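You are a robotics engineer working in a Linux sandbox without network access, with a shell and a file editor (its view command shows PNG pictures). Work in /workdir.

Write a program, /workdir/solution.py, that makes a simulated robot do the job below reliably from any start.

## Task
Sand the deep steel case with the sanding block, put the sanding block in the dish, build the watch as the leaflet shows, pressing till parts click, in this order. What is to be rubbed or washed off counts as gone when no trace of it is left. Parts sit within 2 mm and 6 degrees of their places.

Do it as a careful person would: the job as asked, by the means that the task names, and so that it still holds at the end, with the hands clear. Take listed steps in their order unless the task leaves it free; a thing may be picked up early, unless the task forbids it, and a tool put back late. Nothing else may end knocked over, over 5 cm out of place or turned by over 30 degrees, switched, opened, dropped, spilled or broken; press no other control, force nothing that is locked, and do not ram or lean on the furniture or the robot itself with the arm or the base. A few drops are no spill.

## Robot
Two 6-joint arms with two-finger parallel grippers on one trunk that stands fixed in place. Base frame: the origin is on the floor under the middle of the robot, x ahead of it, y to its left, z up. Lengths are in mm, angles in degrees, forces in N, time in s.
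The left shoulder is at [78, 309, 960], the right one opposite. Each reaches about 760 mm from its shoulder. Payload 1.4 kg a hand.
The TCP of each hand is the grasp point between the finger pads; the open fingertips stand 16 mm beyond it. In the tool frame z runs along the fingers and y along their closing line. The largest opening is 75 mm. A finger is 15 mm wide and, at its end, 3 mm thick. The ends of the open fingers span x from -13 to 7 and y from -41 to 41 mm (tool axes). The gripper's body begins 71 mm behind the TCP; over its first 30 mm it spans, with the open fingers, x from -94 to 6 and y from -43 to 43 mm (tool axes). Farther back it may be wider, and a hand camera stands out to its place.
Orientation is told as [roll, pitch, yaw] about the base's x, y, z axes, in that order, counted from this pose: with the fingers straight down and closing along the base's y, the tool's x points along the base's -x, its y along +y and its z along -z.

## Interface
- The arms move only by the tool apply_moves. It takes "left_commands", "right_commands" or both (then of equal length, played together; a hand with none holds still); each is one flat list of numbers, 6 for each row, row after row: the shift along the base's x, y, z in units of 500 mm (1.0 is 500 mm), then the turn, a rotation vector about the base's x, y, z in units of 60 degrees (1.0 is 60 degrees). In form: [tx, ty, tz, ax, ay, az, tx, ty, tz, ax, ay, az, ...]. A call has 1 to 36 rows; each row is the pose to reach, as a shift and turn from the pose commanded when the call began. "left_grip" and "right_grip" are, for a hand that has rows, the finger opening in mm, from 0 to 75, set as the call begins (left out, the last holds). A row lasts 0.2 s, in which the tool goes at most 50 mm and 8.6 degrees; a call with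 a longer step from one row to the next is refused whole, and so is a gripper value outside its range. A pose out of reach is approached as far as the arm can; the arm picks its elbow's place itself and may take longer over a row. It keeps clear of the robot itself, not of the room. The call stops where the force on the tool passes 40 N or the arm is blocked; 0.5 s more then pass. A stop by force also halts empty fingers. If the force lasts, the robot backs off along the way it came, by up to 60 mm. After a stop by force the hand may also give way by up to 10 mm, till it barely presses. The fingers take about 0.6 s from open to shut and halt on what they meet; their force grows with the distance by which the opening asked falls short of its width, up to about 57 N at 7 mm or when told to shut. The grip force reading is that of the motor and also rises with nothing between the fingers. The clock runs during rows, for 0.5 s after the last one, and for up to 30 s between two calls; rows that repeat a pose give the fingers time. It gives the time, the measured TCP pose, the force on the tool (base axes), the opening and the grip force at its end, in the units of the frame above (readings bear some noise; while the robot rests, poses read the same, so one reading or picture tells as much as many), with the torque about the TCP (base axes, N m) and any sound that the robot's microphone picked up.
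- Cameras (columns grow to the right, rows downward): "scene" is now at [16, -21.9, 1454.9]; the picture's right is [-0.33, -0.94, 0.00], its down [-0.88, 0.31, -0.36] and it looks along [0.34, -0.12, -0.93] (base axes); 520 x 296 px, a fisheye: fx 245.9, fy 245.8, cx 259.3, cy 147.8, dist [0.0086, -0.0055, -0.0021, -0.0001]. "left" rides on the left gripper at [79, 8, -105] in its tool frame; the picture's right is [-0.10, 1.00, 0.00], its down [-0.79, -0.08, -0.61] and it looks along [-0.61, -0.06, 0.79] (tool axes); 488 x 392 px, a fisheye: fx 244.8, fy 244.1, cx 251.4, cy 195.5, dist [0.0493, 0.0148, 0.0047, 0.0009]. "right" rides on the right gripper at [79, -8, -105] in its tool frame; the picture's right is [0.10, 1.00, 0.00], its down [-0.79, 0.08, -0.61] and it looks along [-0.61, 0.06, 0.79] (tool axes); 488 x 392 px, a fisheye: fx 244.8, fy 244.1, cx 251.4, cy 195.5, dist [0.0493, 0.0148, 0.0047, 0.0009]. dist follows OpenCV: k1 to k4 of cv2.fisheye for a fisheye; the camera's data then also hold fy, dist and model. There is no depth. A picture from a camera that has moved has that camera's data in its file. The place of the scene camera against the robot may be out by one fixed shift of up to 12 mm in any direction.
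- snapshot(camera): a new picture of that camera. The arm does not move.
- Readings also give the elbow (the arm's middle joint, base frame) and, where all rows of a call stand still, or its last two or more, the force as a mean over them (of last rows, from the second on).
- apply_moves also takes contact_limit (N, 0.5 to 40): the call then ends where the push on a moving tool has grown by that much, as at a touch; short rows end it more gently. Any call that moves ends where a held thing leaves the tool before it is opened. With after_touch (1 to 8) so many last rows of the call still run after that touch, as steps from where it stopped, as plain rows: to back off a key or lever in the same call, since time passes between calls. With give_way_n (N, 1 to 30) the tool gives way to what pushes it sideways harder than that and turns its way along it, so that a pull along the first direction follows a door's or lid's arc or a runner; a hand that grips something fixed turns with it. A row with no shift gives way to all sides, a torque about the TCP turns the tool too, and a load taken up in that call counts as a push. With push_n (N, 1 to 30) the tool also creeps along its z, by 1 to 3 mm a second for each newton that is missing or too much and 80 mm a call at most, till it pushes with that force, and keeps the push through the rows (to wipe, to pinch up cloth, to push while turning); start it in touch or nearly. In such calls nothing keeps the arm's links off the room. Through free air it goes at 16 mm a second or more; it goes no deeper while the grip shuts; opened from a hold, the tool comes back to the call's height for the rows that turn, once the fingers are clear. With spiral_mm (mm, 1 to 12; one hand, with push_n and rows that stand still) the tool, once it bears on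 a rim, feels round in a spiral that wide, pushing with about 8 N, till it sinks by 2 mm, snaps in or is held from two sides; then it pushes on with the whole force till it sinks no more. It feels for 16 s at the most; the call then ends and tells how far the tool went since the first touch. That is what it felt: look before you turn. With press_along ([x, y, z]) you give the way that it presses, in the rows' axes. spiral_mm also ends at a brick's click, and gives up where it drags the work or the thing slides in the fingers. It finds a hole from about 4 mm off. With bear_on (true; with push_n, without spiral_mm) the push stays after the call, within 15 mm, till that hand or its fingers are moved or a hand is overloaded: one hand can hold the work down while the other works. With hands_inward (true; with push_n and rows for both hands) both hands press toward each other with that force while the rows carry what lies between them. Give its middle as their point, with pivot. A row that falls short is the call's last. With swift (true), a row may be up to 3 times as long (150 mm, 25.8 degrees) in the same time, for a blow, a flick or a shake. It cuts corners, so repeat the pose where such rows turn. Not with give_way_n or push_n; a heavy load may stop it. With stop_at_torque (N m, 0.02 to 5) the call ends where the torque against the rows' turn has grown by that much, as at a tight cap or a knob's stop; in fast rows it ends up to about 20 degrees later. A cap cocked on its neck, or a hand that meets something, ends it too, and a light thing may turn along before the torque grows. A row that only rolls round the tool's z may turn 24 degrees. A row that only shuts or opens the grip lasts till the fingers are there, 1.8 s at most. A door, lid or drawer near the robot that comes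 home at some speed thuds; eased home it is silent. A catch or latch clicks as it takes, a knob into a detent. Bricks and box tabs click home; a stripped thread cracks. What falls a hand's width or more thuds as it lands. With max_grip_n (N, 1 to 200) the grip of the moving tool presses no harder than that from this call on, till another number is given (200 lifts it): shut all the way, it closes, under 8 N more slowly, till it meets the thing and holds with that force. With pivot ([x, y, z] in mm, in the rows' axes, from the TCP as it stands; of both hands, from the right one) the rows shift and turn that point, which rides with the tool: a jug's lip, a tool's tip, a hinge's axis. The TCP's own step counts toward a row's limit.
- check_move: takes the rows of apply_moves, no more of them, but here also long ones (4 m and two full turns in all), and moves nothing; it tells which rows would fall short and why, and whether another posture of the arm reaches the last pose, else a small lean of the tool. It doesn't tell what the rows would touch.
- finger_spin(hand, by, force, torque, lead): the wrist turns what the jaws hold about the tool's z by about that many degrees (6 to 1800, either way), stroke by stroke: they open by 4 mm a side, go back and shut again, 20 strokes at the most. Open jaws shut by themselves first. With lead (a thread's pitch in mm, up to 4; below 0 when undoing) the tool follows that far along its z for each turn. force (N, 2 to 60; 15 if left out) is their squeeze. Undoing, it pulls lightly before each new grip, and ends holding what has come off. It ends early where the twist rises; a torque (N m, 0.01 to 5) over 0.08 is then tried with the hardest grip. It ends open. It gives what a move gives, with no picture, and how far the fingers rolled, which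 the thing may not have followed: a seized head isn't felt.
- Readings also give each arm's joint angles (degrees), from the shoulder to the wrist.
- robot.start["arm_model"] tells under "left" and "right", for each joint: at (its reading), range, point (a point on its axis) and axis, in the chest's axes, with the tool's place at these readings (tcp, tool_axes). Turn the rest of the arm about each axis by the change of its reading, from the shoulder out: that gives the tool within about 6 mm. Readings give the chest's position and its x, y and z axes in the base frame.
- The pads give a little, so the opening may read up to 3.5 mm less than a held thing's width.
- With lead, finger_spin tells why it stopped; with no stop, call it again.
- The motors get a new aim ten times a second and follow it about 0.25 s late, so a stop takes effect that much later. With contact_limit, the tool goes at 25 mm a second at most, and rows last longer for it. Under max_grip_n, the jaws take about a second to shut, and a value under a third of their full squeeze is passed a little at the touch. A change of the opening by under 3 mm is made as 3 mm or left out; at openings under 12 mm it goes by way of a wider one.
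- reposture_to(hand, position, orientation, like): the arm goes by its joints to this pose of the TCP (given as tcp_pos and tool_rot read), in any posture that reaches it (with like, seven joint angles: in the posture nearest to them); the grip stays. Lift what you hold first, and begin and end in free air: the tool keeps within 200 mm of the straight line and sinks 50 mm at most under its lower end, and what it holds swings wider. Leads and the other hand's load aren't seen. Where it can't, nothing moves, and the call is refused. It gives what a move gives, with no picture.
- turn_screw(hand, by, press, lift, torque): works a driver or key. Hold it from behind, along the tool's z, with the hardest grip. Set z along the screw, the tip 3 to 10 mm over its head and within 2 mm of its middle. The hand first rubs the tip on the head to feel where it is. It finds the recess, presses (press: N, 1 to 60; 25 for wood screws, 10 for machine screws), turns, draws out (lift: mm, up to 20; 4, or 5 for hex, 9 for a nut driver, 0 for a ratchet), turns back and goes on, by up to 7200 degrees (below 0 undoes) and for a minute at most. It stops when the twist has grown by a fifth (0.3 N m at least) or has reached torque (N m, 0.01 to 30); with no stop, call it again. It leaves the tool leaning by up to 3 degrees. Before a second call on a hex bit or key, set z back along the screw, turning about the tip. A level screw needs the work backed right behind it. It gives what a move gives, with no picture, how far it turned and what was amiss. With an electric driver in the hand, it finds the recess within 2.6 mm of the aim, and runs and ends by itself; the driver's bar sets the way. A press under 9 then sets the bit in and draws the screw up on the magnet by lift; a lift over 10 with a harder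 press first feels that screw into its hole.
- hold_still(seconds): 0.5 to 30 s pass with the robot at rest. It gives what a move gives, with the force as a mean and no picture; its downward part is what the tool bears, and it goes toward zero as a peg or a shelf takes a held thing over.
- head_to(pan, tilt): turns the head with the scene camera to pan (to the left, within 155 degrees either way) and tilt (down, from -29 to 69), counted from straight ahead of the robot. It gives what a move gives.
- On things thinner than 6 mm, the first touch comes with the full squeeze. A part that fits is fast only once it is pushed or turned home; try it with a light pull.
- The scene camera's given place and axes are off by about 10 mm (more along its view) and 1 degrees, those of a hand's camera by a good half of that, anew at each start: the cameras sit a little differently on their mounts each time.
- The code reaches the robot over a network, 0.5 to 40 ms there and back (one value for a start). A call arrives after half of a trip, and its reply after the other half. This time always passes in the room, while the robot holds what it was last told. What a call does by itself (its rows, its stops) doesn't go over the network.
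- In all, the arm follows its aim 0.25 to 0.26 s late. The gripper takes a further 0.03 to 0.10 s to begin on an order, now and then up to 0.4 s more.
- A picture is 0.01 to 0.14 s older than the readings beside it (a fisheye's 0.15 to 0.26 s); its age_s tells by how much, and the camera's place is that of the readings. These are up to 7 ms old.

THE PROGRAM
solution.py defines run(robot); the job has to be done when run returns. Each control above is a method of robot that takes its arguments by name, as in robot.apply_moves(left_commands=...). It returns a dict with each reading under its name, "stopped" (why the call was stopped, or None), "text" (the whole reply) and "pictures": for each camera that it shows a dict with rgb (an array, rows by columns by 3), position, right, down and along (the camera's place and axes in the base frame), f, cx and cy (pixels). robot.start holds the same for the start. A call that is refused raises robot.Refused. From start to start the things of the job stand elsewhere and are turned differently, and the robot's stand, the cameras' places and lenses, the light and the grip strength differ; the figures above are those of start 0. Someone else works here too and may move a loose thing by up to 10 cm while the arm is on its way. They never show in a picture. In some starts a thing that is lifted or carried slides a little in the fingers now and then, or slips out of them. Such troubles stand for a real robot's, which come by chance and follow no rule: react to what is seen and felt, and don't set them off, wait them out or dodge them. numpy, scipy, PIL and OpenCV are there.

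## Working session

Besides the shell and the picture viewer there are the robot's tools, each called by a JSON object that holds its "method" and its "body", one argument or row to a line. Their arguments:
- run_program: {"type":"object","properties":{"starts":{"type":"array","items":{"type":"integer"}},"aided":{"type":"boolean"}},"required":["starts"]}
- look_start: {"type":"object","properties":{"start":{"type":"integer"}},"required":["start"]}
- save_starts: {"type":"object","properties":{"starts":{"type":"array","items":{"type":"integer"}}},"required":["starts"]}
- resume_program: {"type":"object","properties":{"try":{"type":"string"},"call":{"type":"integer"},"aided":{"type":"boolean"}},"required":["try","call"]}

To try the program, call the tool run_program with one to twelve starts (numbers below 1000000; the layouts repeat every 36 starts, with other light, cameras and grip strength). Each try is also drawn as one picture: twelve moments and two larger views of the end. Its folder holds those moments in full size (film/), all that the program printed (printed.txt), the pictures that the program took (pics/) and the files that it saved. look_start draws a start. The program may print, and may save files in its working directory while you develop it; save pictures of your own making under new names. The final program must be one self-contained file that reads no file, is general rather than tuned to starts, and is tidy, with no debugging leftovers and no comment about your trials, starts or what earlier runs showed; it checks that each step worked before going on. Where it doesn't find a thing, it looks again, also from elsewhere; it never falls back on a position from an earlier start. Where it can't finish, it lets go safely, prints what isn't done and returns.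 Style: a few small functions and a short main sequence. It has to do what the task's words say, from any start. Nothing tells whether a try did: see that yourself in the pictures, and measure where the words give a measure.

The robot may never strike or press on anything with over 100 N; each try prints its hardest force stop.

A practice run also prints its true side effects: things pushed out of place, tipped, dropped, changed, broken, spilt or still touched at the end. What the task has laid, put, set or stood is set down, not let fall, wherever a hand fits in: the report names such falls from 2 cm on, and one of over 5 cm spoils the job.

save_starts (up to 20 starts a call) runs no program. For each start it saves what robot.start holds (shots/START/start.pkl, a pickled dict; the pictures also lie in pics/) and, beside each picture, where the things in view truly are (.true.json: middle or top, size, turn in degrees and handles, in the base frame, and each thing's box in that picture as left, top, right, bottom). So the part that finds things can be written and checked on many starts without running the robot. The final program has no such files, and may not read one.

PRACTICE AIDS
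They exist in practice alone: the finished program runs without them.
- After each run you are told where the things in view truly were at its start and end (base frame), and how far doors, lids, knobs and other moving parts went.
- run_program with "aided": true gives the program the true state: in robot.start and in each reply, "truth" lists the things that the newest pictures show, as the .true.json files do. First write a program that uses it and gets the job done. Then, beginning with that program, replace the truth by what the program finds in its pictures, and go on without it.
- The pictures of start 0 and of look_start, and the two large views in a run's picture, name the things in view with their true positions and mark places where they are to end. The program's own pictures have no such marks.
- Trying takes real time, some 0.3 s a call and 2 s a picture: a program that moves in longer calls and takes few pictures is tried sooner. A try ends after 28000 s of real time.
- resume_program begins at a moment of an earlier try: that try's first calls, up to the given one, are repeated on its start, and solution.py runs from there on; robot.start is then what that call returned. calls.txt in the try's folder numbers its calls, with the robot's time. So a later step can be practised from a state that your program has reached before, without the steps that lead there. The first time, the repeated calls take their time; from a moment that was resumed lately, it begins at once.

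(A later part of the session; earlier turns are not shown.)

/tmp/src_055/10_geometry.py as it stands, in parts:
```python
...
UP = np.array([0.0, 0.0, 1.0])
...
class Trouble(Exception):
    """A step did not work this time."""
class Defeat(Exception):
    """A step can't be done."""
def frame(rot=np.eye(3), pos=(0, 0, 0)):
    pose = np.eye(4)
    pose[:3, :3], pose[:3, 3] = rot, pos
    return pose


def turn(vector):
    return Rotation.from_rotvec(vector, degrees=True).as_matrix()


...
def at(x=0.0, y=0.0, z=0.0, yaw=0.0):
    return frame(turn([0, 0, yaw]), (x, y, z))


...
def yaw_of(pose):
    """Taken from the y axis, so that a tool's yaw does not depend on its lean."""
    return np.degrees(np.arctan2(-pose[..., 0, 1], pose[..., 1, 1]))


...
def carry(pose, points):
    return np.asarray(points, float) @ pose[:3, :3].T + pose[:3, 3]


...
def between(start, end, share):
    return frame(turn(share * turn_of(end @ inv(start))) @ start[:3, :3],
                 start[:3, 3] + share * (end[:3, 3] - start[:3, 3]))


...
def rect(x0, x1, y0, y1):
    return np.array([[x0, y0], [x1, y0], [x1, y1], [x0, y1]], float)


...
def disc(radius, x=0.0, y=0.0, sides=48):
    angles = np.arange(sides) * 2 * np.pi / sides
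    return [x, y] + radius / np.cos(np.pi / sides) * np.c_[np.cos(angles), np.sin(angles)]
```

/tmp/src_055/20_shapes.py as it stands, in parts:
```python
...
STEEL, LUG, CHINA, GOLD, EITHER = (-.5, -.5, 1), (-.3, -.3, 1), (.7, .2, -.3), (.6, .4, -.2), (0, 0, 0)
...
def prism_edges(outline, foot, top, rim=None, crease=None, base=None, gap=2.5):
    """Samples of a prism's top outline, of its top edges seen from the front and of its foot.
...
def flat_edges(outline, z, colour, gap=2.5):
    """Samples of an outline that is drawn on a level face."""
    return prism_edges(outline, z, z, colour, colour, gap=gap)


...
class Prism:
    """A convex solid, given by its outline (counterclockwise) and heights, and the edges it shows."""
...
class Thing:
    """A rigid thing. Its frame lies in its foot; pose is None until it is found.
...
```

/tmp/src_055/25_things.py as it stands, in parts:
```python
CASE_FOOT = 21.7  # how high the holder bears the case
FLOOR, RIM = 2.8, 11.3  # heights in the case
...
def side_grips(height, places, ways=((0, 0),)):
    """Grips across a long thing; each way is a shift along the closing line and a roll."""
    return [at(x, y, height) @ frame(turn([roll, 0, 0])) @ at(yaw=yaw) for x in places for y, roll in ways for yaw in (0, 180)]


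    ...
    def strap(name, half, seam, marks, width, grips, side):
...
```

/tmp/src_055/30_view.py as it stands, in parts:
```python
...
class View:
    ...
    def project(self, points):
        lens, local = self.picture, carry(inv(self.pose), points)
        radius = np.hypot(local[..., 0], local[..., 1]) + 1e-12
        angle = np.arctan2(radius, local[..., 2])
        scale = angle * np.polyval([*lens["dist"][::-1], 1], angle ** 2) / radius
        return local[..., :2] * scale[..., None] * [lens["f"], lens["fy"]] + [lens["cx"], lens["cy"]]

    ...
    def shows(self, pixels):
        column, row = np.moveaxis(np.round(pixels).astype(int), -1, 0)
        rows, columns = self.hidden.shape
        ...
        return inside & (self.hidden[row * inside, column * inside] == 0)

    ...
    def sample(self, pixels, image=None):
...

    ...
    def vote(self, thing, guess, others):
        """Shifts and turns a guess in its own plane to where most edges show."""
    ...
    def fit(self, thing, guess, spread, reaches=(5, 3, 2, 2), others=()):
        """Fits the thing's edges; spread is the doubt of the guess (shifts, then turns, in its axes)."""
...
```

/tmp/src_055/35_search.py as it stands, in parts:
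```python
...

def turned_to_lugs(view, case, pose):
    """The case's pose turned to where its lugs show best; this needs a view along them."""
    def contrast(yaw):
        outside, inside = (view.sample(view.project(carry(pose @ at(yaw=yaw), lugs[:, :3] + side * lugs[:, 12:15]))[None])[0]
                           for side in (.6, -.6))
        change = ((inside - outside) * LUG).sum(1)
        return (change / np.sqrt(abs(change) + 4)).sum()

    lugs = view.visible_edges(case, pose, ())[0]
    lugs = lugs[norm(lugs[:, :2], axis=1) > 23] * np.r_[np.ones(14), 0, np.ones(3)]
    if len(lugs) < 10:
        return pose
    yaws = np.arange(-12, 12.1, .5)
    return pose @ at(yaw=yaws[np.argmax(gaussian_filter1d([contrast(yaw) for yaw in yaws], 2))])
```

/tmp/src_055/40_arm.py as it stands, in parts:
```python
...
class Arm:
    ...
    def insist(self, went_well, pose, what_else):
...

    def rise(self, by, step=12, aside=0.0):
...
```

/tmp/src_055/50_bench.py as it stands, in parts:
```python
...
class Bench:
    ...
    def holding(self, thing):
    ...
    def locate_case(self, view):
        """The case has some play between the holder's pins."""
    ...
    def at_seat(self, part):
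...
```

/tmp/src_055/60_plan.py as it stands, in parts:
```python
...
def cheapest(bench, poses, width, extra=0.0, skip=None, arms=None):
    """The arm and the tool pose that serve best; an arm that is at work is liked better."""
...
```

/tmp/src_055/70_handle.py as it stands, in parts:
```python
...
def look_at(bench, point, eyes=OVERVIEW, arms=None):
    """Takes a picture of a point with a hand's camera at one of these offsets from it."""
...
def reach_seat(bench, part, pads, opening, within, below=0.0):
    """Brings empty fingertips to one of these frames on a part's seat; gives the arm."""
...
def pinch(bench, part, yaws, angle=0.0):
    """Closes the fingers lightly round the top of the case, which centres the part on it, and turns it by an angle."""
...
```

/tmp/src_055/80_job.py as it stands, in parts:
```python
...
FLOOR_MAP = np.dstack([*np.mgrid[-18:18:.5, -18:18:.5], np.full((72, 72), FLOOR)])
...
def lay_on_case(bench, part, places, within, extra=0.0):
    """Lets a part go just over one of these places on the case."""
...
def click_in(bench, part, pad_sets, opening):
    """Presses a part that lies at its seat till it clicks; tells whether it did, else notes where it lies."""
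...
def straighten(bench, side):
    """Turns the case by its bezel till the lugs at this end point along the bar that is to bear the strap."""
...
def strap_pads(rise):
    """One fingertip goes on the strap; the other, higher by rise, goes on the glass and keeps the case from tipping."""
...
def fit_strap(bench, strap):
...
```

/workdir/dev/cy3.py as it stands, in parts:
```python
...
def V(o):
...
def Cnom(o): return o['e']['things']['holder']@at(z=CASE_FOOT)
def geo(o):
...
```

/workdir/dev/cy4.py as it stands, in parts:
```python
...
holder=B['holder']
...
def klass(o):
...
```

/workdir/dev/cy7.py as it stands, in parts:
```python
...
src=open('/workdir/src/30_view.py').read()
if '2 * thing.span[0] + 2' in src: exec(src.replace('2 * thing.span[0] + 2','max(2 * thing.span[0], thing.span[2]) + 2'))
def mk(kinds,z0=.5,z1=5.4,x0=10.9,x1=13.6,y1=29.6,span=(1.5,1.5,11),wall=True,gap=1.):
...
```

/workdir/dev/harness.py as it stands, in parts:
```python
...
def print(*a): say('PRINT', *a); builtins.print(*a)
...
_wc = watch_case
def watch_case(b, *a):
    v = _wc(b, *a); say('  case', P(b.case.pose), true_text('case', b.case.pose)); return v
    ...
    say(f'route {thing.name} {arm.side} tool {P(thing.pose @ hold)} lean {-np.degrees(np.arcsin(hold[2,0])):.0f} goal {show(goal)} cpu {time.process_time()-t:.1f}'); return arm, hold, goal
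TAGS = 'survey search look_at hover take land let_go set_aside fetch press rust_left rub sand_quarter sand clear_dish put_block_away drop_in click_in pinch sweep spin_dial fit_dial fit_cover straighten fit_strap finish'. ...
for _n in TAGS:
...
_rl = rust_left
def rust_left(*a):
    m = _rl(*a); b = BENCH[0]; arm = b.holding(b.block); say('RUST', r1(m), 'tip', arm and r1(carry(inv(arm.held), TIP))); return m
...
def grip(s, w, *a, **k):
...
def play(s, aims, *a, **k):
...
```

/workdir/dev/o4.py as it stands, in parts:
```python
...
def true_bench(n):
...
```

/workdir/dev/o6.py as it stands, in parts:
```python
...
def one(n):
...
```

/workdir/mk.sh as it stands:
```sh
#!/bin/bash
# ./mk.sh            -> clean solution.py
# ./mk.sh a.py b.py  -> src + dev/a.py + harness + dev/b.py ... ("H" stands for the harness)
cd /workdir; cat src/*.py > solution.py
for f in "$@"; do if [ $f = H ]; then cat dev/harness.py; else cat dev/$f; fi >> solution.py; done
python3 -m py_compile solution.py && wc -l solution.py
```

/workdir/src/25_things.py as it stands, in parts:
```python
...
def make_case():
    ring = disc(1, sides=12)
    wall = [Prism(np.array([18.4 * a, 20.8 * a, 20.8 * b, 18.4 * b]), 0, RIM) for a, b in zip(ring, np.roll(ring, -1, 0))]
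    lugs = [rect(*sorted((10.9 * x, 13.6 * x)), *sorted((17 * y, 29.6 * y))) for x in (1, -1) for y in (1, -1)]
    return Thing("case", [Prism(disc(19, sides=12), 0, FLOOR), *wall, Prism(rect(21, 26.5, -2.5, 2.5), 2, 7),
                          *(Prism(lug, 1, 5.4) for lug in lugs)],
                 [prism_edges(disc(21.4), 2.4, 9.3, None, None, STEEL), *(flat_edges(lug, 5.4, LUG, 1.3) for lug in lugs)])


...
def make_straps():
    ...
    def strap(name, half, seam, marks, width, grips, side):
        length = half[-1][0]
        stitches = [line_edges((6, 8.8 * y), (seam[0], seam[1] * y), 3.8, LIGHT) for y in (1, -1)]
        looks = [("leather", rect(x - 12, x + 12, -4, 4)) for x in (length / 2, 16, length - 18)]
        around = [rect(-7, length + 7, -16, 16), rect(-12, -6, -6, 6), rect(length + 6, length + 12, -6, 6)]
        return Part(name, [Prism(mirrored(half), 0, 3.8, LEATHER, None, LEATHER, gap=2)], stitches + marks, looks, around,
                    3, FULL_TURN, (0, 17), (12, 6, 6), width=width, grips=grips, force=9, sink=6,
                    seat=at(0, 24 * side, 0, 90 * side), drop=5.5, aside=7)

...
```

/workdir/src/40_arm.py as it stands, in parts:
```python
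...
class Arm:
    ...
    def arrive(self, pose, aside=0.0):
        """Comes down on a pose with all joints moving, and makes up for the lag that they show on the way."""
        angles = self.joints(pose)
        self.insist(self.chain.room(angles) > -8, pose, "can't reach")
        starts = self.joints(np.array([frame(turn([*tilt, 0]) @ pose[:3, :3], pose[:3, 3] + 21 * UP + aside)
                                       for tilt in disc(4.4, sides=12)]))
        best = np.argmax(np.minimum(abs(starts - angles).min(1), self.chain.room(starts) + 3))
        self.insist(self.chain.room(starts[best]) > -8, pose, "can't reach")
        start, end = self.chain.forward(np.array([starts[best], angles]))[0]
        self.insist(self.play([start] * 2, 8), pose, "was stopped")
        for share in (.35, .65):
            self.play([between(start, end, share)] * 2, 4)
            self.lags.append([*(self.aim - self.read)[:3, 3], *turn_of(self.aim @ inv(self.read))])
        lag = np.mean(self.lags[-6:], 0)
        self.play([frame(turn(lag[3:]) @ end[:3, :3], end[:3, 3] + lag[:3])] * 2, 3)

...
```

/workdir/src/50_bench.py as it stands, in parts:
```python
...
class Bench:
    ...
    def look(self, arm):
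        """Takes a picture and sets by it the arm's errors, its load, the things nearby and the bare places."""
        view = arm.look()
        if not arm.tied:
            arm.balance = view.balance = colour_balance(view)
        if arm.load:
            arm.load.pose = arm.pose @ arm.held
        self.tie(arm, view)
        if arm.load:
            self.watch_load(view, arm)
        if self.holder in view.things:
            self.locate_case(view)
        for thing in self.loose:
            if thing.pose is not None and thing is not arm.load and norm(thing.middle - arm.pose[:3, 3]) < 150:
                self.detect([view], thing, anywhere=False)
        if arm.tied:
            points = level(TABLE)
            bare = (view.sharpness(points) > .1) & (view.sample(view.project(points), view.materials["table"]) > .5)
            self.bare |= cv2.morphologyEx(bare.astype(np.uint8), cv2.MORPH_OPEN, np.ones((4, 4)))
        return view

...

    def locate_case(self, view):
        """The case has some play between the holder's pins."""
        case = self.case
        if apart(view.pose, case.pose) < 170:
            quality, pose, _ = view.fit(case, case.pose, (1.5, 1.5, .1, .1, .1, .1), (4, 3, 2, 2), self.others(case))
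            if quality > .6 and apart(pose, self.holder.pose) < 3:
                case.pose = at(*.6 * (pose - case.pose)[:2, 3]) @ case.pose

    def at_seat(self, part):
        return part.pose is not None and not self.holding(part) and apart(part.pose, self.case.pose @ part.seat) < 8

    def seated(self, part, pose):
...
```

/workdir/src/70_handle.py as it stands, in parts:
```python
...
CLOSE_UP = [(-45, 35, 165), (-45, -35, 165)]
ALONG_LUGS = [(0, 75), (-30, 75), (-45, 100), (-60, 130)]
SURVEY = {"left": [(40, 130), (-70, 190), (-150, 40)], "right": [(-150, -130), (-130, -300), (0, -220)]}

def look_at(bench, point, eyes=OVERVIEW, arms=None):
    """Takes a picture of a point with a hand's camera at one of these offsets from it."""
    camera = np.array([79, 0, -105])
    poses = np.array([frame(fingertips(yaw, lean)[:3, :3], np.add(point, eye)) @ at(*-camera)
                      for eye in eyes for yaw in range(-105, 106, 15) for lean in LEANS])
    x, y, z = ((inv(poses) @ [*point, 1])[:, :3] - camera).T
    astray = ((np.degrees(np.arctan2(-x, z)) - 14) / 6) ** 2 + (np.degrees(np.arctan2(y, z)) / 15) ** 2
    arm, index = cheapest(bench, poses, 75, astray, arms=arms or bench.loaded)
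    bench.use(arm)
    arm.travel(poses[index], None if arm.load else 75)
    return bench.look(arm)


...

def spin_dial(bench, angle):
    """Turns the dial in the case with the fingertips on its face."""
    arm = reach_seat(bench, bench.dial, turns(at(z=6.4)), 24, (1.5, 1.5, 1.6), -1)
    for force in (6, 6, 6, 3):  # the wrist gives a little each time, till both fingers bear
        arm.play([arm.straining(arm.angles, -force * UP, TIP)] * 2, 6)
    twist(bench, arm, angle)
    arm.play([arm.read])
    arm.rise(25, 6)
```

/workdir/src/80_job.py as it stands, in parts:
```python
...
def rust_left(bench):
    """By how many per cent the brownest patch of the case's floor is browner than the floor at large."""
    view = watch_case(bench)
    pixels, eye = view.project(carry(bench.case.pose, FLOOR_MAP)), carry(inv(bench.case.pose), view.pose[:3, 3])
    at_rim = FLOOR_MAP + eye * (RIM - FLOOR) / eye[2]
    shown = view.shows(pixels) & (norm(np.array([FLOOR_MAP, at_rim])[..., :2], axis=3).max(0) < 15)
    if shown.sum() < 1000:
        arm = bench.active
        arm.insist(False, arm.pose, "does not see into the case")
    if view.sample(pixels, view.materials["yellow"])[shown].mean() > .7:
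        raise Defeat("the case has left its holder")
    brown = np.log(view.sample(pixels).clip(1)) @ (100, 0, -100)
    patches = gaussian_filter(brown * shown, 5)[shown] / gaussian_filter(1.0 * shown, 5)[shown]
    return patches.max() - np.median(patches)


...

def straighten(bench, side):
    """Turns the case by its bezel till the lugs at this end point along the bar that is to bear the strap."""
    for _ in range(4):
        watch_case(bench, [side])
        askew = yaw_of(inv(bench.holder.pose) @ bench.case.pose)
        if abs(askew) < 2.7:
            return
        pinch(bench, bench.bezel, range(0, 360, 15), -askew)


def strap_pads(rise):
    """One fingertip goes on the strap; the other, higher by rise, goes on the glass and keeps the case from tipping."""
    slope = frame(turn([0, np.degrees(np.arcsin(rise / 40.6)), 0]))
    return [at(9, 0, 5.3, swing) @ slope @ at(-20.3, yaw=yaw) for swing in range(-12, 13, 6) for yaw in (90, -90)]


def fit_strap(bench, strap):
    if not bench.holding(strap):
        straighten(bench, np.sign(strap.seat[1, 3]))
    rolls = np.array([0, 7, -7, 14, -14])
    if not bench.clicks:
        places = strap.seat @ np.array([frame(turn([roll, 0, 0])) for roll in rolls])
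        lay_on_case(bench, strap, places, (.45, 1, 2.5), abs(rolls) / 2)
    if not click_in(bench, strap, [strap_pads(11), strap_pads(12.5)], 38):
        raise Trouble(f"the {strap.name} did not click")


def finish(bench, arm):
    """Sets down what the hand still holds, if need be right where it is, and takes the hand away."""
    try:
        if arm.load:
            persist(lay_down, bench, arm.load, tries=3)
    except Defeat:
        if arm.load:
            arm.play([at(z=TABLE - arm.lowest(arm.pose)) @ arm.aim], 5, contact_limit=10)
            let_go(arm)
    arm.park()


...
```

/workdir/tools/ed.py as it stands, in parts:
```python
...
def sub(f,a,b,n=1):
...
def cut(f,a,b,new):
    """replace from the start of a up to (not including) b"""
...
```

```bash
cd /workdir && python3 - <<'E'
exec(open('tools/ed.py').read())
sub('30','2 * thing.span[0] + 2','max(2 * thing.span[0], thing.span[2]) + 2')
sub('25','''    return Thing("case", [Prism(disc(19, sides=12), 0, FLOOR), *wall, Prism(rect(21, 26.5, -2.5, 2.5), 2, 7),
                          *(Prism(lug, 1, 5.4) for lug in lugs)],
                 [prism_edges(disc(21.4), 2.4, 9.3, None, None, STEEL), *(flat_edges(lug, 5.4, LUG, 1.3) for lug in lugs)])
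''','''    marks = [prism_edges(lug, .5, 5.4, *colours, gap=1) for lug in lugs for colours in ((LUG, None, LUG), [EITHER] * 3)]
    return Thing("case", [Prism(disc(19, sides=12), 0, FLOOR), *wall, Prism(rect(21, 26.5, -2.5, 2.5), 2, 7),
                          *(Prism(lug, 1, 5.4) for lug in lugs)],
                 [prism_edges(disc(21.4), 2.4, 9.3, None, None, STEEL), *marks], span=(1.5, 1.5, 11))
''')
cut('35','\n\ndef turned_to_lugs',None,'')
cut('50','    def locate_case','    def at_seat','''    def locate_case(self, view):
        """The case has some play between the holder's pins; its lugs show how it is turned."""
        case, others = self.case, self.others(self.case)
        if norm((view.pose - case.pose)[:3, 3]) < 230:
            guess = view.vote(case, self.holder.pose @ at(z=CASE_FOOT), others)
            quality, pose, certainty = view.fit(case, guess, (1, 1, .1, .1, .1, 2), (2, 2, 2), others)
            if quality > .45 and inv(certainty)[5, 5] < .4 ** 2:
                case.pose = at(*between(case.pose, pose, .6)[:2, 3], case.pose[2, 3], yaw_of(pose))
                view.things.append(case)

''')
sub('50','''        if self.holder in view.things:
            self.locate_case(view)''','''        if self.holder in view.things and arm.load not in self.straps:  # a strap hides the lugs
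            self.locate_case(view)''')
E
tail -5 src/35_search.py; cat > /tmp/a.py <<'E'
exec(open('/workdir/dev/cy4.py').read())
def rust(v,C):
    pixels, eye = v.project(carry(C, FLOOR_MAP)), carry(inv(C), v.pose[:3, 3])
    at_rim = FLOOR_MAP + eye * (RIM - FLOOR) / eye[2]
    shown = v.shows(pixels) & (norm(np.array([FLOOR_MAP, at_rim])[..., :2], axis=3).max(0) < 15)
    if shown.sum() < 1000: return None
    brown = np.log(v.sample(pixels).clip(1)) @ (100, 0, -100)
    patches = gaussian_filter(brown * shown, 5)[shown] / gaussian_filter(1.0 * shown, 5)[shown]
    return patches.max() - np.median(patches)
G={}
for o in O:
    t=o['e']['tag']
    if o['id'][0]>41 or o['on'] or abs(geo(o)).max()>33: continue
    if not (t.endswith('look_at') and not o['e']['load'] in('movement ring','dial') or o['e']['load']=='sanding block' and 'rust' in t): continue
    ring=o['truth'].get('movement ring'); 
    r=rust(V(o),Cnom(o))
    if r is not None: G.setdefault(o['id'][:2],[]).append(f"{klass(o)[0].upper() if klass(o)[-1]=='N' else klass(o)[0]}{r:.0f}"+('r' if ring and norm((ring['centre']-o['H0'])[:2])<9 else ''))
for k in G: print(k,' '.join(G[k]))
E
python3 /tmp/a.py
```

```text
    yaws = np.arange(0, 360, .5)
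    hands = brightness([(radius, angle, 6.8) for radius in range(3, 10) for angle in (30, 145)])
    numerals = brightness([(radius, angle, 6.35) for radius in (11.7, 12.7, 13.7) for angle in range(0, 360, 30)])
    return pose @ at(yaw=yaws[np.argmax(gaussian_filter1d(hands + 3 * numerals, 4, mode="wrap"))])
(34, 182) d20 A42 A21 A10 A12 A14 A14 A12 A7
(34, 186) a40 A50 A21 A22 A12 A12 A10 A9 A8 A8 A11 A11 A6 A9
(34, 195) s18 A46 A19 A20 A20 A19 A19 A10 A12 A10 A12 A12 A16 A11
(34, 204) A51 A10 A11 A11 A10 A11 A11 A8 A8 A8 A2 A2 A2
(35, 220) d30 s20 A55 A8 A5
(35, 222) a35 A16 A9 A6 A3 A0 A1 A9r
(35, 226) s35 A62 A28 A18 A9 A9 A8 A12r
(35, 239) A45 A9 A3 A3 A4
(35, 249) a38 d36 A48 A19 A13 A12 A13 A16 A7r
(36, 195) s18 A29 A31 A14 A15 A13 A14 A16
(36, 204) a27 a29 a33 a32 a17 a16 a17
(36, 226) s33 A56 A26 A28 A25 A24 A14 A14
(36, 249) a38 d38 A49 A48 A46 A49 A46 A48 A49
(37, 182) d32 A42 A4 A5 A4 A5 A4
(37, 204) a27
(37, 226) s34 A55 A10 A6 A9 A8 A6 A7 A3
(37, 249) a37 d38 A47
(38, 182) d29
(38, 226) s34
(39, 182) d32 A44 A45 a25 a14 A11 a11 a12 a7 a7
(39, 226) s34 A59 A61 A61 A17 A17 A16 A17 A11 A12
(39, 249) a37 d38 A48 A56 A55 A14 A11 A14 A13 A9 A7
(40, 257) a42 s31 A39 A42 A45 A43 A46 A39 A19 A8 A8 A7 A8 A8 A12 A11 A15 A6 A4 A4 A3 A2 A4 A3 A3 A3
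(40, 258) A48 A46 A51 A46 A48 A44 A12 A12 A15 A17 A18 A19 A22 A23 A25 A11 A8 A2 A2 A1 A2 A2 A1 A1
(40, 260) s34 A47 A47 A54 A54 A50 A52 A19 A16 A14 A13 A13 A9 A8 A8 A7 A4 A4 A4 A4
(40, 284) s32
(41, 253) s27 A2 A0 A4r
(41, 260) s32 A4 A4 A9r
(41, 284) s32 A5 A5 A13r
```

```bash
cd /workdir && python3 - <<'E'
exec(open('tools/ed.py').read())
sub('70','''ALONG_LUGS = [(0, 75), (-30, 75), (-45, 100), (-60, 130)]
''','''ACROSS_LUGS = [(-85, 0, 135), (-110, 0, 120), (-80, 45, 135), (-80, -45, 135), (-60, 0, 150)]
INTO_CASE = [(x, y, 165) for x in (0, -30) for y in (75, -75)] + [(-65, 0, 165), (-90, 0, 155), (-115, 0, 145)]
''')
sub('70','''"""Takes a picture of a point with a hand's camera at one of these offsets from it."""''','''"""Takes a picture of a point with a hand's camera at one of these offsets from it, rather an early one."""''')
sub('70','''    arm, index = cheapest(bench, poses, 75, astray, arms=arms or bench.loaded)''','''    arm, index = cheapest(bench, poses, 75, astray + np.linspace(0, len(eyes) / 2, len(poses)), arms=arms or bench.loaded)''')
sub('70','''def spin_dial(''','''def align(bench, strap):
    """Nearly closes the fingers round the far part of a strap, which swings it into line with the lugs."""
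    arm = reach_seat(bench, strap, side_grips(-.5, strap.centre[0] * np.array([1.3, 1.6])), 40, (.7, 3, 1.8))
    arm.grip(22, max_grip_n=8)
    arm.grip(34)
    arm.rise(25)


def spin_dial(''')
cut('80','def watch_case','def rust_left','''def watch_case(bench):
    """Measures how the case is turned in the holder."""
    view = look_at(bench, bench.case.pose[:3, 3], ACROSS_LUGS)
    bench.active.insist(bench.case in view.things, bench.active.pose, "does not make out the case")
    return yaw_of(inv(bench.holder.pose) @ bench.case.pose)


''')
sub('80','''    view = watch_case(bench)
    pixels, eye''','''    view = look_at(bench, bench.case.pose[:3, 3], INTO_CASE)
    pixels, eye''')
sub('80','''    if shown.sum() < 1000:
        arm = bench.active
        arm.insist(False, arm.pose, "does not see into the case")
''','''    bench.active.insist(shown.sum() > 1000, bench.active.pose, "does not see into the case")
''')
cut('80','def straighten','def strap_pads','''def straighten(bench, strap):
    """Turns the case by its bezel till its lugs point along the holder's bar, and lines up a strap that lies there."""
    for _ in range(5):
        askew = watch_case(bench)
        if abs(askew) > 2.5:
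            pinch(bench, bench.bezel, range(0, 360, 15), -askew)
        elif bench.at_seat(strap) and abs(yaw_of(inv(bench.case.pose @ strap.seat) @ strap.pose)) > 1.8:
            align(bench, strap)
        else:
            return


''')
cut('80','def fit_strap','def finish','''def fit_strap(bench, strap):
    rolls = np.array([0, 7, -7, 14, -14])  # a far strap is reached with a leaning hand
    places = np.array([strap.seat @ frame(turn([roll, 0, 0]), abs(roll) / 6 * UP) for roll in rolls])
    if not bench.clicks:
        if not bench.holding(strap):
            straighten(bench, strap)
        lay_on_case(bench, strap, places, (.5, 1, 2), abs(rolls) / 2)
        straighten(bench, strap)
    if not click_in(bench, strap, [strap_pads(11), strap_pads(12.5)], 38):
        raise Trouble(f"the {strap.name} did not click")


''')
sub('25','seat=at(0, 24 * side, 0, 90 * side)','seat=at(0, 24.4 * side, 0, 90 * side)')
sub('40','''self.insist(self.play([start] * 2, 8), pose, "was stopped")''','''self.insist(self.play([at(*0 * UP + aside) @ self.aim, start, start], 8), pose, "was stopped")''')
sub('40','''        """Comes down on a pose with all joints moving, and makes up for the lag that they show on the way."""''','''        """Comes down on a pose with all joints moving, and makes up for the lag that they show on the way.

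        It backs off by aside before it rises, and comes down from there.
        """''')
s=open('dev/harness.py').read()
s=s.replace("spin_dial fit_dial","spin_dial align fit_dial")
open('dev/harness.py','w').write(s)
E
grep -n "spin_dial" dev/harness.py | cut -c1-80; cat dev/nosand.py dev/o6.py dev/k3.py | cut -c1-220
```

```text
126:TAGS = 'survey search look_at hover take land let_go set_aside fetch press r

def sand(bench): pass
import sys; A=sys.argv[1:]; sys.argv=sys.argv[:1]
exec(open('/workdir/dev/o4.py').read())
from multiprocessing import Pool
def one(n):
    b,T=true_bench(n); C=b.case.pose; out=[]
    for p in b.round_parts:
        if p.pose is None: out.append('?'); continue
        if p is b.dial: pl=C@at(z=p.drop)@p.seat[None]
        else: pl=C@at(z=p.drop)@turns(p.seat)
        out.append(p.name.split()[-1][:4]+' '+tell(b,p,pl).replace(' x0','').replace(' x-0','').replace(' x1','').replace(' x-1',''))
    rolls=np.array([0,7,-7,14,-14])
    for s in b.straps:
        if s.pose is not None: out.append(f'{s.name[:4]} '+tell(b,s,C@at(z=s.drop)@s.seat@np.array([frame(turn([r,0,0])) for r in rolls]),abs(rolls)/2))
    return f'{n} {np.round(C[:2,3]).astype(int)} '+' | '.join(out)
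import os
for n in range(int(A[0]),36,int(A[1])): print(one(n),flush=True)
import sys; A=sys.argv[1:]; sys.argv=sys.argv[:1]
exec(open('/workdir/dev/o4.py').read())
np.set_printoptions(precision=0,suppress=True,linewidth=200)
for n in map(int,A):
    b,T=true_bench(n); s=b.buckle; print(n,'buckle',s.pose[:3,3],yaw_of(s.pose),tilt_of(s.pose), T['buckle strap']['tilt'])
    H=b.heights(s); W=s.width+9
    for arm in b.arms:
        rows=[]
        for g in s.grips:
            if abs(g[1,3])>0: continue
            for lean in LEANS:
                p=s.pose@g@fingertips(0,lean); a=arm.joints(p); room=arm.chain.room(a)
                if room<3: continue
                rd=arm.chain.forward(a)[0]; P=hand_points(W); ar=carry(rd,P); off=np.maximum(ar[:,0]-172,ar[:,2]-860).min(); pts=carry(p,P)
                hit=(H[0][cells(pts)]+TABLE-pts[:,2]).max()
                rows.append((off-3*max(hit,0),g[0,3],yaw_of(p),lean,room,off,hit,(rd-p)[0,3],pose_costs(arm,p[None],W,H)[0]))
        for r in sorted(rows,reverse=True)[:7]: print('  ',arm.side,'x %.0f yaw %.0f lean %.0f room %.0f off %.0f hit %.0f dx %.0f cost %.1f'%r[1:])
```

```bash
cd /workdir && cat > /tmp/a.py <<'E'
import sys; sys.argv=sys.argv[:1]
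exec(open('/workdir/dev/o4.py').read())
_ch=cheapest
def cheapest(bench,poses,width,extra=0.,skip=None,arms=None):
    arm,i=_ch(bench,poses,width,extra,skip,arms); p=poses[i]; cam=carry(p,(79,0,-105))-bench.case.pose[:3,3]; x,y,z=carry(inv(p),bench.case.pose[:3,3])-(79,0,-105)
    raise Defeat(f"{arm.side[0]} {np.round(cam).astype(int)} a{np.degrees(np.arctan2(-x,z)):.0f},{np.degrees(np.arctan2(y,z)):.0f}".replace('  ',' ').replace('  ',' '))
seen=set()
for n in range(36):
    b,T=true_bench(n); key=tuple(np.round(b.case.pose[:2,3]))
    if key in seen: continue
    seen.add(key); out=[]
    for eyes in (ACROSS_LUGS,INTO_CASE):
        for arm in b.arms:
            try: look_at(b,b.case.pose[:3,3],eyes,[arm])
            except Defeat as e: out.append(str(e))
            except Trouble: out.append('none')
    print(n,np.round(b.case.pose[:2,3]).astype(int),' | '.join(o.ljust(26) for o in out))
E
python3 /tmp/a.py
```

```text
0 [ 570 -100] l [-110 0 120] a11,-41     | r [-85 0 135] a16,23       | l [-115 0 145] a10,-37     | r [-30 -75 165] a13,-16   
1 [ 420 -100] l [-85 0 135] a15,-16      | r [-85 0 135] a18,0        | l [-65 0 165] a14,-15      | r [ 0 75 165] a16,-6      
2 [520   0] l [-85 0 135] a16,-23      | r [-85 0 135] a16,23       | l [-65 0 165] a9,-19       | r [-65 0 165] a9,19       
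3 [570  50] l [-110 0 120] a17,-10     | r [-85 0 135] a7,31        | l [-115 0 145] a14,-19     | r [-90 0 155] a15,30      
4 [ 520 -100] l [-60 0 150] a12,-21      | r [-85 0 135] a18,0        | l [-65 0 165] a12,-21      | r [ 0 -75 165] a16,-6     
5 [420 -50] l [-85 0 135] a18,0        | r [-85 0 135] a18,0        | l [ 0 75 165] a16,6        | r [ 0 75 165] a16,-6      
6 [420 100] l [-85 0 135] a18,0        | r [-85 0 135] a15,16       | l [ 0 75 165] a16,0        | r [-65 0 165] a14,15      
8 [470 -50] l [-85 0 135] a15,-16      | r [-85 0 135] a18,0        | l [-65 0 165] a14,-15      | r [ 0 75 165] a16,-6      
9 [470  50] l [-85 0 135] a18,0        | r [-85 0 135] a15,16       | l [ 0 75 165] a16,0        | r [-65 0 165] a14,15      
11 [520 -50] l [-85 0 135] a15,-28      | r [-85 0 135] a17,8        | l [-65 0 165] a12,-21      | r [-30 -75 165] a13,-16   
12 [470   0] l [-85 0 135] a18,0        | r [-85 0 135] a18,0        | l [ 0 75 165] a16,6        | r [ 0 -75 165] a16,-6     
17 [570   0] l [-85 0 135] a15,-28      | r [-85 0 135] a15,28       | l [-65 0 165] a12,-21      | r [-65 0 165] a12,21      
19 [570 -50] l [-85 0 135] a7,-31       | r [-110 0 120] a17,10      | l [-90 0 155] a15,-30      | r [-65 0 165] a12,21      
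24 [470 100] l [-85 0 135] a18,0        | r [-85 0 135] a16,23       | l [ 0 75 165] a16,0        | r [-65 0 165] a9,19       
33 [420  50] l [-85 0 135] a18,0        | r [-85 0 135] a18,0        | l [ 0 75 165] a16,0        | r [ 0 -75 165] a16,-6     
35 [520 100] l [-85 0 135] a18,0        | r [-60 0 150] a12,21       | l [ 0 75 165] a16,6        | r [-65 0 165] a12,21      
```

```bash
cd /workdir && ./mk.sh nosand.py H && echo "CLOCK_LIMIT=1900" >> solution.py
```

```text
1864 solution.py
```

{"method": "run_program", "body": {
  "starts": [291,293,305,307,292,297],
  "aided": true
}}

```text
start 291: the program ran to its end; ended at 1438 s after 899 calls; force stops 0; side effects: none; picture: runs/056_start291/film.png
truly, at the start (base frame, mm): sanding block middle [475.0, 43.0, 751.0], turned 116.0 degrees; deep steel case middle [572.0, 50.0, 768.0], turned -90.0 degrees; dish top [567.0, -165.0, 744.0], turned 16.0 degrees; movement ring middle [564.0, 275.0, 759.0], turned -88.0 degrees; dial movement middle [567.0, 205.0, 760.0], turned -158.0 degrees; domed watch glass middle [508.0, 273.0, 759.0], turned -88.0 degrees; fluted bezel middle [511.0, 203.0, 760.0], turned -88.0 degrees; buckle strap middle [451.0, -238.0, 747.0], turned -69.0 degrees; tail strap middle [457.0, -152.0, 759.0], turned -77.0 degrees; strap rest middle [436.0, -158.0, 748.0], turned -77.0 degrees; dish middle [567.0, -165.0, 747.0], turned 16.0 degrees; watch parts board middle [538.0, 239.0, 749.0], turned -88.0 degrees; red tin middle [490.0, -395.0, 752.0], turned -80.0 degrees
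truly, at the end (base frame, mm): sanding block middle [570.0, -165.0, 755.0], turned 106.0 degrees; deep steel case middle [572.0, 49.0, 768.0], turned -97.0 degrees; dish top [567.0, -165.0, 744.0], turned 16.0 degrees; dial movement middle [570.0, 49.0, 768.0], turned -96.0 degrees; domed watch glass middle [570.0, 49.0, 774.0], turned -154.0 degrees; fluted bezel middle [570.0, 49.0, 775.0], turned -94.0 degrees; buckle strap middle [577.0, 115.0, 764.0], turned -96.0 degrees; tail strap middle [561.0, -32.0, 764.0], turned -96.0 degrees; red tin middle [490.0, -395.0, 752.0], turned -80.0 degrees; parcel box left front ear middle [468.0, -492.0, 741.0], turned to -0.0 degrees (shut 90.0, open 0.0); parcel box inner wall middle [421.0, -620.0, 741.0], turned to 0.0 degrees (shut 90.0, open 0.0); parcel box wall top middle [446.0, -620.0, 741.0], turned to -0.0 degrees (shut 90.0, open 0.0); parcel box front wall middle [471.0, -620.0, 741.0], turned to -0.0 degrees (shut 90.0, open 0.0); strap rest middle [436.0, -158.0, 748.0], turned -77.0 degrees; parcel box left side middle [561.0, -492.0, 741.0], turned to 0.0 degrees (shut 90.0, open 0.0); watch parts board middle [538.0, 239.0, 749.0], turned -88.0 degrees
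truly, parts that move: parcel box left front ear turns from 90 (shut) to 0 (open) degrees: -0 at the start, -0 to -0 on the way, -0 at the end; parcel box inner wall turns from 90 (shut) to 0 (open) degrees: 0 at the start, 0 to 0 on the way, 0 at the end; parcel box wall top turns from 90 (shut) to 0 (open) degrees: -0 at the start, -0 to -0 on the way, -0 at the end; parcel box left side turns from 90 (shut) to 0 (open) degrees: 0 at the start, 0 to 0 on the way, 0 at the end; parcel box front wall turns from 90 (shut) to 0 (open) degrees: -0 at the start, -0 to -0 on the way, -0 at the end; parcel box left back ear turns from 90 (shut) to 0 (open) degrees: 0 at the start, 0 to 0 on the way, 0 at the end; parcel box left lid wing turns from 90 (shut) to 0 (open) degrees: 0 at the start, 0 to 0 on the way, 0 at the end; parcel box back wall turns from 90 (shut) to 0 (open) degrees: -0 at the start, -0 to -0 on the way, -0 at the end
the left arm does not make out the case
the left arm does not make out the case
the left arm does not make out the case
the left arm does not make out the case
the left arm does not make out the case
the left arm does not make out the case
the left arm does not make out the case
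the left arm does not make out the case
the left arm does not make out the case
the left arm does not make out the case

start 293: the program ran to its end; ended at 868 s after 555 calls; force stops 0; side effects: none; picture: runs/056_start293/film.png
truly, at the start (base frame, mm): sanding block middle [347.0, -32.0, 751.0], turned -97.0 degrees; deep steel case middle [422.0, -50.0, 768.0], turned -90.0 degrees; dish top [420.0, -249.0, 744.0], turned 4.0 degrees; movement ring middle [406.0, 166.0, 759.0], turned -76.0 degrees; dial movement middle [423.0, 98.0, 760.0], turned -146.0 degrees; domed watch glass middle [352.0, 153.0, 759.0], turned -76.0 degrees; fluted bezel middle [369.0, 85.0, 760.0], turned -76.0 degrees; buckle strap middle [247.0, -89.0, 742.0], turned 179.0 degrees; tail strap middle [312.0, -166.0, 759.0], turned -94.0 degrees; strap rest middle [290.0, -166.0, 748.0], turned -94.0 degrees; watch parts board middle [387.0, 125.0, 749.0], turned -76.0 degrees; dish middle [420.0, -249.0, 747.0], turned 4.0 degrees; watch leaflet middle [643.0, -121.0, 873.0], turned -80.0 degrees; red tin middle [340.0, -495.0, 752.0], turned -80.0 degrees
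truly, at the end (base frame, mm): sanding block middle [419.0, -249.0, 755.0], turned -175.0 degrees; deep steel case middle [422.0, -51.0, 768.0], turned -90.0 degrees; dish top [420.0, -249.0, 744.0], turned 4.0 degrees; dial movement middle [420.0, -52.0, 768.0], turned -89.0 degrees; domed watch glass middle [420.0, -51.0, 774.0], turned -77.0 degrees; fluted bezel middle [420.0, -51.0, 775.0], turned 14.0 degrees; buckle strap middle [420.0, 15.0, 764.0], turned -90.0 degrees; tail strap middle [420.0, -132.0, 764.0], turned -90.0 degrees; red tin middle [340.0, -495.0, 752.0], turned -80.0 degrees; parcel box left front ear middle [318.0, -592.0, 741.0], turned to -0.0 degrees (shut 90.0, open 0.0); strap carton middle [460.0, -500.0, 749.0], turned -6.0 degrees; parcel box left side middle [411.0, -592.0, 741.0], turned to 0.0 degrees (shut 90.0, open 0.0); dish middle [420.0, -249.0, 747.0], turned 4.0 degrees; strap rest middle [290.0, -166.0, 748.0], turned -94.0 degrees; parcel box inner wall middle [271.0, -720.0, 741.0], turned to 0.0 degrees (shut 90.0, open 0.0); parcel box left back ear middle [501.0, -592.0, 741.0], turned to 0.0 degrees (shut 90.0, open 0.0)
truly, parts that move: parcel box left front ear turns from 90 (shut) to 0 (open) degrees: -0 at the start, -0 to -0 on the way, -0 at the end; parcel box left side turns from 90 (shut) to 0 (open) degrees: 0 at the start, 0 to 0 on the way, 0 at the end; parcel box left back ear turns from 90 (shut) to 0 (open) degrees: 0 at the start, 0 to 0 on the way, 0 at the end; parcel box inner wall turns from 90 (shut) to 0 (open) degrees: 0 at the start, 0 to 0 on the way, 0 at the end

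start 305: the program ran to its end; ended at 1188 s after 701 calls; force stops 0; side effects: none; picture: runs/056_start305/film.png
truly, at the start (base frame, mm): sanding block middle [510.0, 44.0, 751.0], turned 124.0 degrees; deep steel case middle [572.0, 0.0, 768.0], turned -90.0 degrees; dish top [580.0, -225.0, 744.0], turned -90.0 degrees; movement ring middle [523.0, 236.0, 759.0], turned -57.0 degrees; dial movement middle [561.0, 177.0, 760.0], turned -127.0 degrees; domed watch glass middle [476.0, 205.0, 759.0], turned -57.0 degrees; fluted bezel middle [514.0, 147.0, 760.0], turned -57.0 degrees; buckle strap middle [466.0, -45.0, 742.0], turned -137.0 degrees; tail strap middle [467.0, -240.0, 759.0], turned -64.0 degrees; strap rest middle [448.0, -251.0, 748.0], turned -64.0 degrees; dish middle [580.0, -225.0, 747.0], turned -90.0 degrees; watch parts board middle [518.0, 191.0, 749.0], turned -57.0 degrees; red tin middle [490.0, -445.0, 752.0], turned -80.0 degrees
truly, at the end (base frame, mm): sanding block middle [580.0, -226.0, 755.0], turned -30.0 degrees; deep steel case middle [573.0, 0.0, 768.0], turned -89.0 degrees; dish top [580.0, -225.0, 744.0], turned -90.0 degrees; dial movement middle [571.0, 0.0, 768.0], turned -88.0 degrees; domed watch glass middle [571.0, 0.0, 774.0], turned -23.0 degrees; fluted bezel middle [571.0, 0.0, 775.0], turned -67.0 degrees; buckle strap middle [570.0, 66.0, 764.0], turned -90.0 degrees; tail strap middle [578.0, -81.0, 764.0], turned -83.0 degrees; red tin middle [490.0, -445.0, 752.0], turned -80.0 degrees; parcel box left front ear middle [468.0, -542.0, 741.0], turned to -0.0 degrees (shut 90.0, open 0.0); strap rest middle [448.0, -251.0, 748.0], turned -64.0 degrees; parcel box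 inner wall middle [421.0, -670.0, 741.0], turned to 0.0 degrees (shut 90.0, open 0.0); parcel box wall top middle [446.0, -670.0, 741.0], turned to -0.0 degrees (shut 90.0, open 0.0); parcel box left side middle [561.0, -542.0, 741.0], turned to 0.0 degrees (shut 90.0, open 0.0); parcel box front wall middle [471.0, -670.0, 741.0], turned to -0.0 degrees (shut 90.0, open 0.0); watch parts board middle [518.0, 191.0, 749.0], turned -57.0 degrees
truly, parts that move: parcel box left front ear turns from 90 (shut) to 0 (open) degrees: -0 at the start, -0 to -0 on the way, -0 at the end; parcel box inner wall turns from 90 (shut) to 0 (open) degrees: 0 at the start, 0 to 0 on the way, 0 at the end; parcel box wall top turns from 90 (shut) to 0 (open) degrees: -0 at the start, -0 to -0 on the way, -0 at the end; parcel box left side turns from 90 (shut) to 0 (open) degrees: 0 at the start, 0 to 0 on the way, 0 at the end; parcel box front wall turns from 90 (shut) to 0 (open) degrees: -0 at the start, -0 to -0 on the way, -0 at the end; parcel box left back ear turns from 90 (shut) to 0 (open) degrees: 0 at the start, 0 to 0 on the way, 0 at the end; parcel box left lid wing turns from 90 (shut) to 0 (open) degrees: 0 at the start, 0 to 0 on the way, 0 at the end
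the bezel did not click

start 307: the program ran to its end; ended at 1062 s after 696 calls; force stops 0; side effects: none; picture: runs/056_start307/film.png
truly, at the start (base frame, mm): sanding block middle [384.0, -10.0, 751.0], turned 52.0 degrees; deep steel case middle [572.0, -50.0, 768.0], turned -90.0 degrees; dish top [580.0, -275.0, 744.0], turned -90.0 degrees; movement ring middle [523.0, 194.0, 759.0], turned -104.0 degrees; dial movement middle [506.0, 126.0, 760.0], turned -174.0 degrees; domed watch glass middle [468.0, 208.0, 759.0], turned -104.0 degrees; fluted bezel middle [451.0, 140.0, 760.0], turned -104.0 degrees; buckle strap middle [481.0, -12.0, 742.0], turned 128.0 degrees; tail strap middle [455.0, -183.0, 759.0], turned -81.0 degrees; strap rest middle [434.0, -188.0, 748.0], turned -81.0 degrees; dish middle [580.0, -275.0, 747.0], turned -90.0 degrees; watch parts board middle [487.0, 167.0, 749.0], turned -104.0 degrees
truly, at the end (base frame, mm): sanding block middle [579.0, -274.0, 755.0], turned -90.0 degrees; deep steel case middle [572.0, -51.0, 768.0], turned -91.0 degrees; dish top [580.0, -275.0, 744.0], turned -90.0 degrees; dial movement middle [570.0, -51.0, 768.0], turned -89.0 degrees; domed watch glass middle [570.0, -51.0, 774.0], turned -106.0 degrees; fluted bezel middle [570.0, -51.0, 775.0], turned -104.0 degrees; buckle strap middle [572.0, 15.0, 764.0], turned -92.0 degrees; tail strap middle [566.0, -132.0, 764.0], turned -94.0 degrees; red tin middle [490.0, -495.0, 752.0], turned -80.0 degrees; parcel box left front ear middle [468.0, -592.0, 741.0], turned to -0.0 degrees (shut 90.0, open 0.0); strap rest middle [434.0, -188.0, 748.0], turned -81.0 degrees; watch parts board middle [487.0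, 167.0, 749.0], turned -104.0 degrees; parcel box inner wall middle [421.0, -720.0, 741.0], turned to 0.0 degrees (shut 90.0, open 0.0); dish middle [580.0, -275.0, 747.0], turned -90.0 degrees; parcel box left side middle [561.0, -592.0, 741.0], turned to 0.0 degrees (shut 90.0, open 0.0); strap carton middle [610.0, -500.0, 749.0], turned -6.0 degrees
truly, parts that move: parcel box left front ear turns from 90 (shut) to 0 (open) degrees: -0 at the start, -0 to -0 on the way, -0 at the end; parcel box inner wall turns from 90 (shut) to 0 (open) degrees: 0 at the start, 0 to 0 on the way, 0 at the end; parcel box left side turns from 90 (shut) to 0 (open) degrees: 0 at the start, 0 to 0 on the way, 0 at the end; parcel box wall top turns from 90 (shut) to 0 (open) degrees: -0 at the start, -0 to -0 on the way, -0 at the end; parcel box left back ear turns from 90 (shut) to 0 (open) degrees: 0 at the start, 0 to 0 on the way, 0 at the end

start 292: the program ran to its end; ended at 1906 s after 949 calls; force stops 0; side effects: none; picture: runs/056_start292/film.png
truly, at the start (base frame, mm): sanding block middle [355.0, -197.0, 751.0], turned -165.0 degrees; deep steel case middle [522.0, -100.0, 768.0], turned -90.0 degrees; dish top [530.0, -325.0, 744.0], turned -90.0 degrees; movement ring middle [444.0, 130.0, 759.0], turned -93.0 degrees; dial movement middle [440.0, 61.0, 760.0], turned -163.0 degrees; domed watch glass middle [388.0, 133.0, 759.0], turned -93.0 degrees; fluted bezel middle [384.0, 63.0, 760.0], turned -93.0 degrees; buckle strap middle [355.0, -288.0, 753.0], turned 7.0 degrees; tail strap middle [428.0, -305.0, 759.0], turned -90.0 degrees; strap rest middle [406.0, -306.0, 748.0], turned -90.0 degrees; dish middle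 [530.0, -325.0, 747.0], turned -90.0 degrees; watch leaflet middle [701.0, -178.0, 873.0], turned -89.0 degrees; watch parts board middle [414.0, 97.0, 749.0], turned -93.0 degrees; red tin middle [440.0, -545.0, 752.0], turned -80.0 degrees
truly, at the end (base frame, mm): sanding block middle [531.0, -327.0, 755.0], turned -120.0 degrees; deep steel case middle [522.0, -100.0, 768.0], turned -90.0 degrees; dish top [530.0, -325.0, 744.0], turned -90.0 degrees; dial movement middle [520.0, -100.0, 768.0], turned -89.0 degrees; fluted bezel middle [520.0, -100.0, 775.0], turned -94.0 degrees; buckle strap middle [352.0, -288.0, 757.0], turned 13.0 degrees; tail strap middle [428.0, -299.0, 759.0], turned -92.0 degrees; watch parts board middle [414.0, 97.0, 749.0], turned -93.0 degrees; strap rest middle [406.0, -298.0, 748.0], turned -92.0 degrees; red tin middle [440.0, -545.0, 752.0], turned -80.0 degrees; parcel box left front ear middle [418.0, -642.0, 741.0], turned to -0.0 degrees (shut 90.0, open 0.0); dish middle [530.0, -325.0, 747.0], turned -90.0 degrees; strap carton middle [560.0, -550.0, 749.0], turned -6.0 degrees; parcel box left side middle [511.0, -642.0, 741.0], turned to 0.0 degrees (shut 90.0, open 0.0); parcel box inner wall middle [371.0, -770.0, 741.0], turned to 0.0 degrees (shut 90.0, open 0.0); parcel box wall top middle [396.0, -770.0, 741.0], turned to -0.0 degrees (shut 90.0, open 0.0)
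truly, parts that move: parcel box left front ear turns from 90 (shut) to 0 (open) degrees: -0 at the start, -0 to -0 on the way, -0 at the end; parcel box left side turns from 90 (shut) to 0 (open) degrees: 0 at the start, 0 to 0 on the way, 0 at the end; parcel box left back ear turns from 90 (shut) to 0 (open) degrees: 0 at the start, 0 to 0 on the way, 0 at the end; parcel box inner wall turns from 90 (shut) to 0 (open) degrees: 0 at the start, 0 to 0 on the way, 0 at the end; parcel box wall top turns from 90 (shut) to 0 (open) degrees: -0 at the start, -0 to -0 on the way, -0 at the end
the fingers missed the buckle strap
the buckle strap is not to be seen
the buckle strap is not to be seen
the buckle strap is not to be seen
the buckle strap is not to be seen
the buckle strap is not to be seen
the buckle strap is not to be seen
the buckle strap is not to be seen
CRASH RuntimeError: clock limit

start 297: the program ran to its end; ended at 1128 s after 651 calls; force stops 0; side effects: none; picture: runs/056_start297/film.png
truly, at the start (base frame, mm): sanding block middle [366.0, 153.0, 751.0], turned -59.0 degrees; deep steel case middle [472.0, 50.0, 768.0], turned -90.0 degrees; dish top [480.0, -175.0, 744.0], turned -90.0 degrees; movement ring middle [398.0, 317.0, 759.0], turned -75.0 degrees; dial movement middle [416.0, 250.0, 760.0], turned -145.0 degrees; domed watch glass middle [344.0, 303.0, 759.0], turned -75.0 degrees; fluted bezel middle [363.0, 235.0, 760.0], turned -75.0 degrees; buckle strap middle [427.0, -199.0, 742.0], turned 97.0 degrees; tail strap middle [362.0, -67.0, 759.0], turned -111.0 degrees; strap rest middle [341.0, -60.0, 748.0], turned -111.0 degrees; watch parts board middle [380.0, 276.0, 749.0], turned -75.0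 degrees; dish middle [480.0, -175.0, 747.0], turned -90.0 degrees; red tin middle [390.0, -395.0, 752.0], turned -80.0 degrees; watch leaflet middle [663.0, -36.0, 873.0], turned -94.0 degrees
truly, at the end (base frame, mm): sanding block middle [481.0, -172.0, 755.0], turned -60.0 degrees; deep steel case middle [471.0, 50.0, 768.0], turned -90.0 degrees; dish top [482.0, -173.0, 744.0], turned -89.0 degrees; dial movement middle [469.0, 50.0, 768.0], turned -91.0 degrees; domed watch glass middle [469.0, 50.0, 774.0], turned 166.0 degrees; fluted bezel middle [469.0, 50.0, 775.0], turned 143.0 degrees; buckle strap middle [469.0, 116.0, 764.0], turned -90.0 degrees; tail strap middle [470.0, -31.0, 764.0], turned -89.0 degrees; red tin middle [390.0, -395.0, 752.0], turned -80.0 degrees; parcel box left front ear middle [369.0, -492.0, 741.0], turned to -0.0 degrees (shut 90.0, open 0.0); watch parts board middle [380.0, 276.0, 749.0], turned -75.0 degrees; parcel box inner wall middle [322.0, -620.0, 741.0], turned to 0.0 degrees (shut 90.0, open 0.0); parcel box left side middle [461.0, -492.0, 741.0], turned to 0.0 degrees (shut 90.0, open 0.0); parcel box wall top middle [346.0, -620.0, 741.0], turned to -0.0 degrees (shut 90.0, open 0.0); parcel box front wall middle [371.0, -620.0, 741.0], turned to -0.0 degrees (shut 90.0, open 0.0); strap carton middle [510.0, -400.0, 749.0], turned -6.0 degrees
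truly, parts that move: parcel box left front ear turns from 90 (shut) to 0 (open) degrees: -0 at the start, -0 to -0 on the way, -0 at the end; parcel box left side turns from 90 (shut) to 0 (open) degrees: 0 at the start, 0 to 0 on the way, 0 at the end; parcel box inner wall turns from 90 (shut) to 0 (open) degrees: 0 at the start, 0 to 0 on the way, 0 at the end; parcel box wall top turns from 90 (shut) to 0 (open) degrees: -0 at the start, -0 to -0 on the way, -0 at the end; parcel box front wall turns from 90 (shut) to 0 (open) degrees: -0 at the start, -0 to -0 on the way, -0 at the end; parcel box left back ear turns from 90 (shut) to 0 (open) degrees: 0 at the start, 0 to 0 on the way, 0 at the end
the buckle strap slipped out
```

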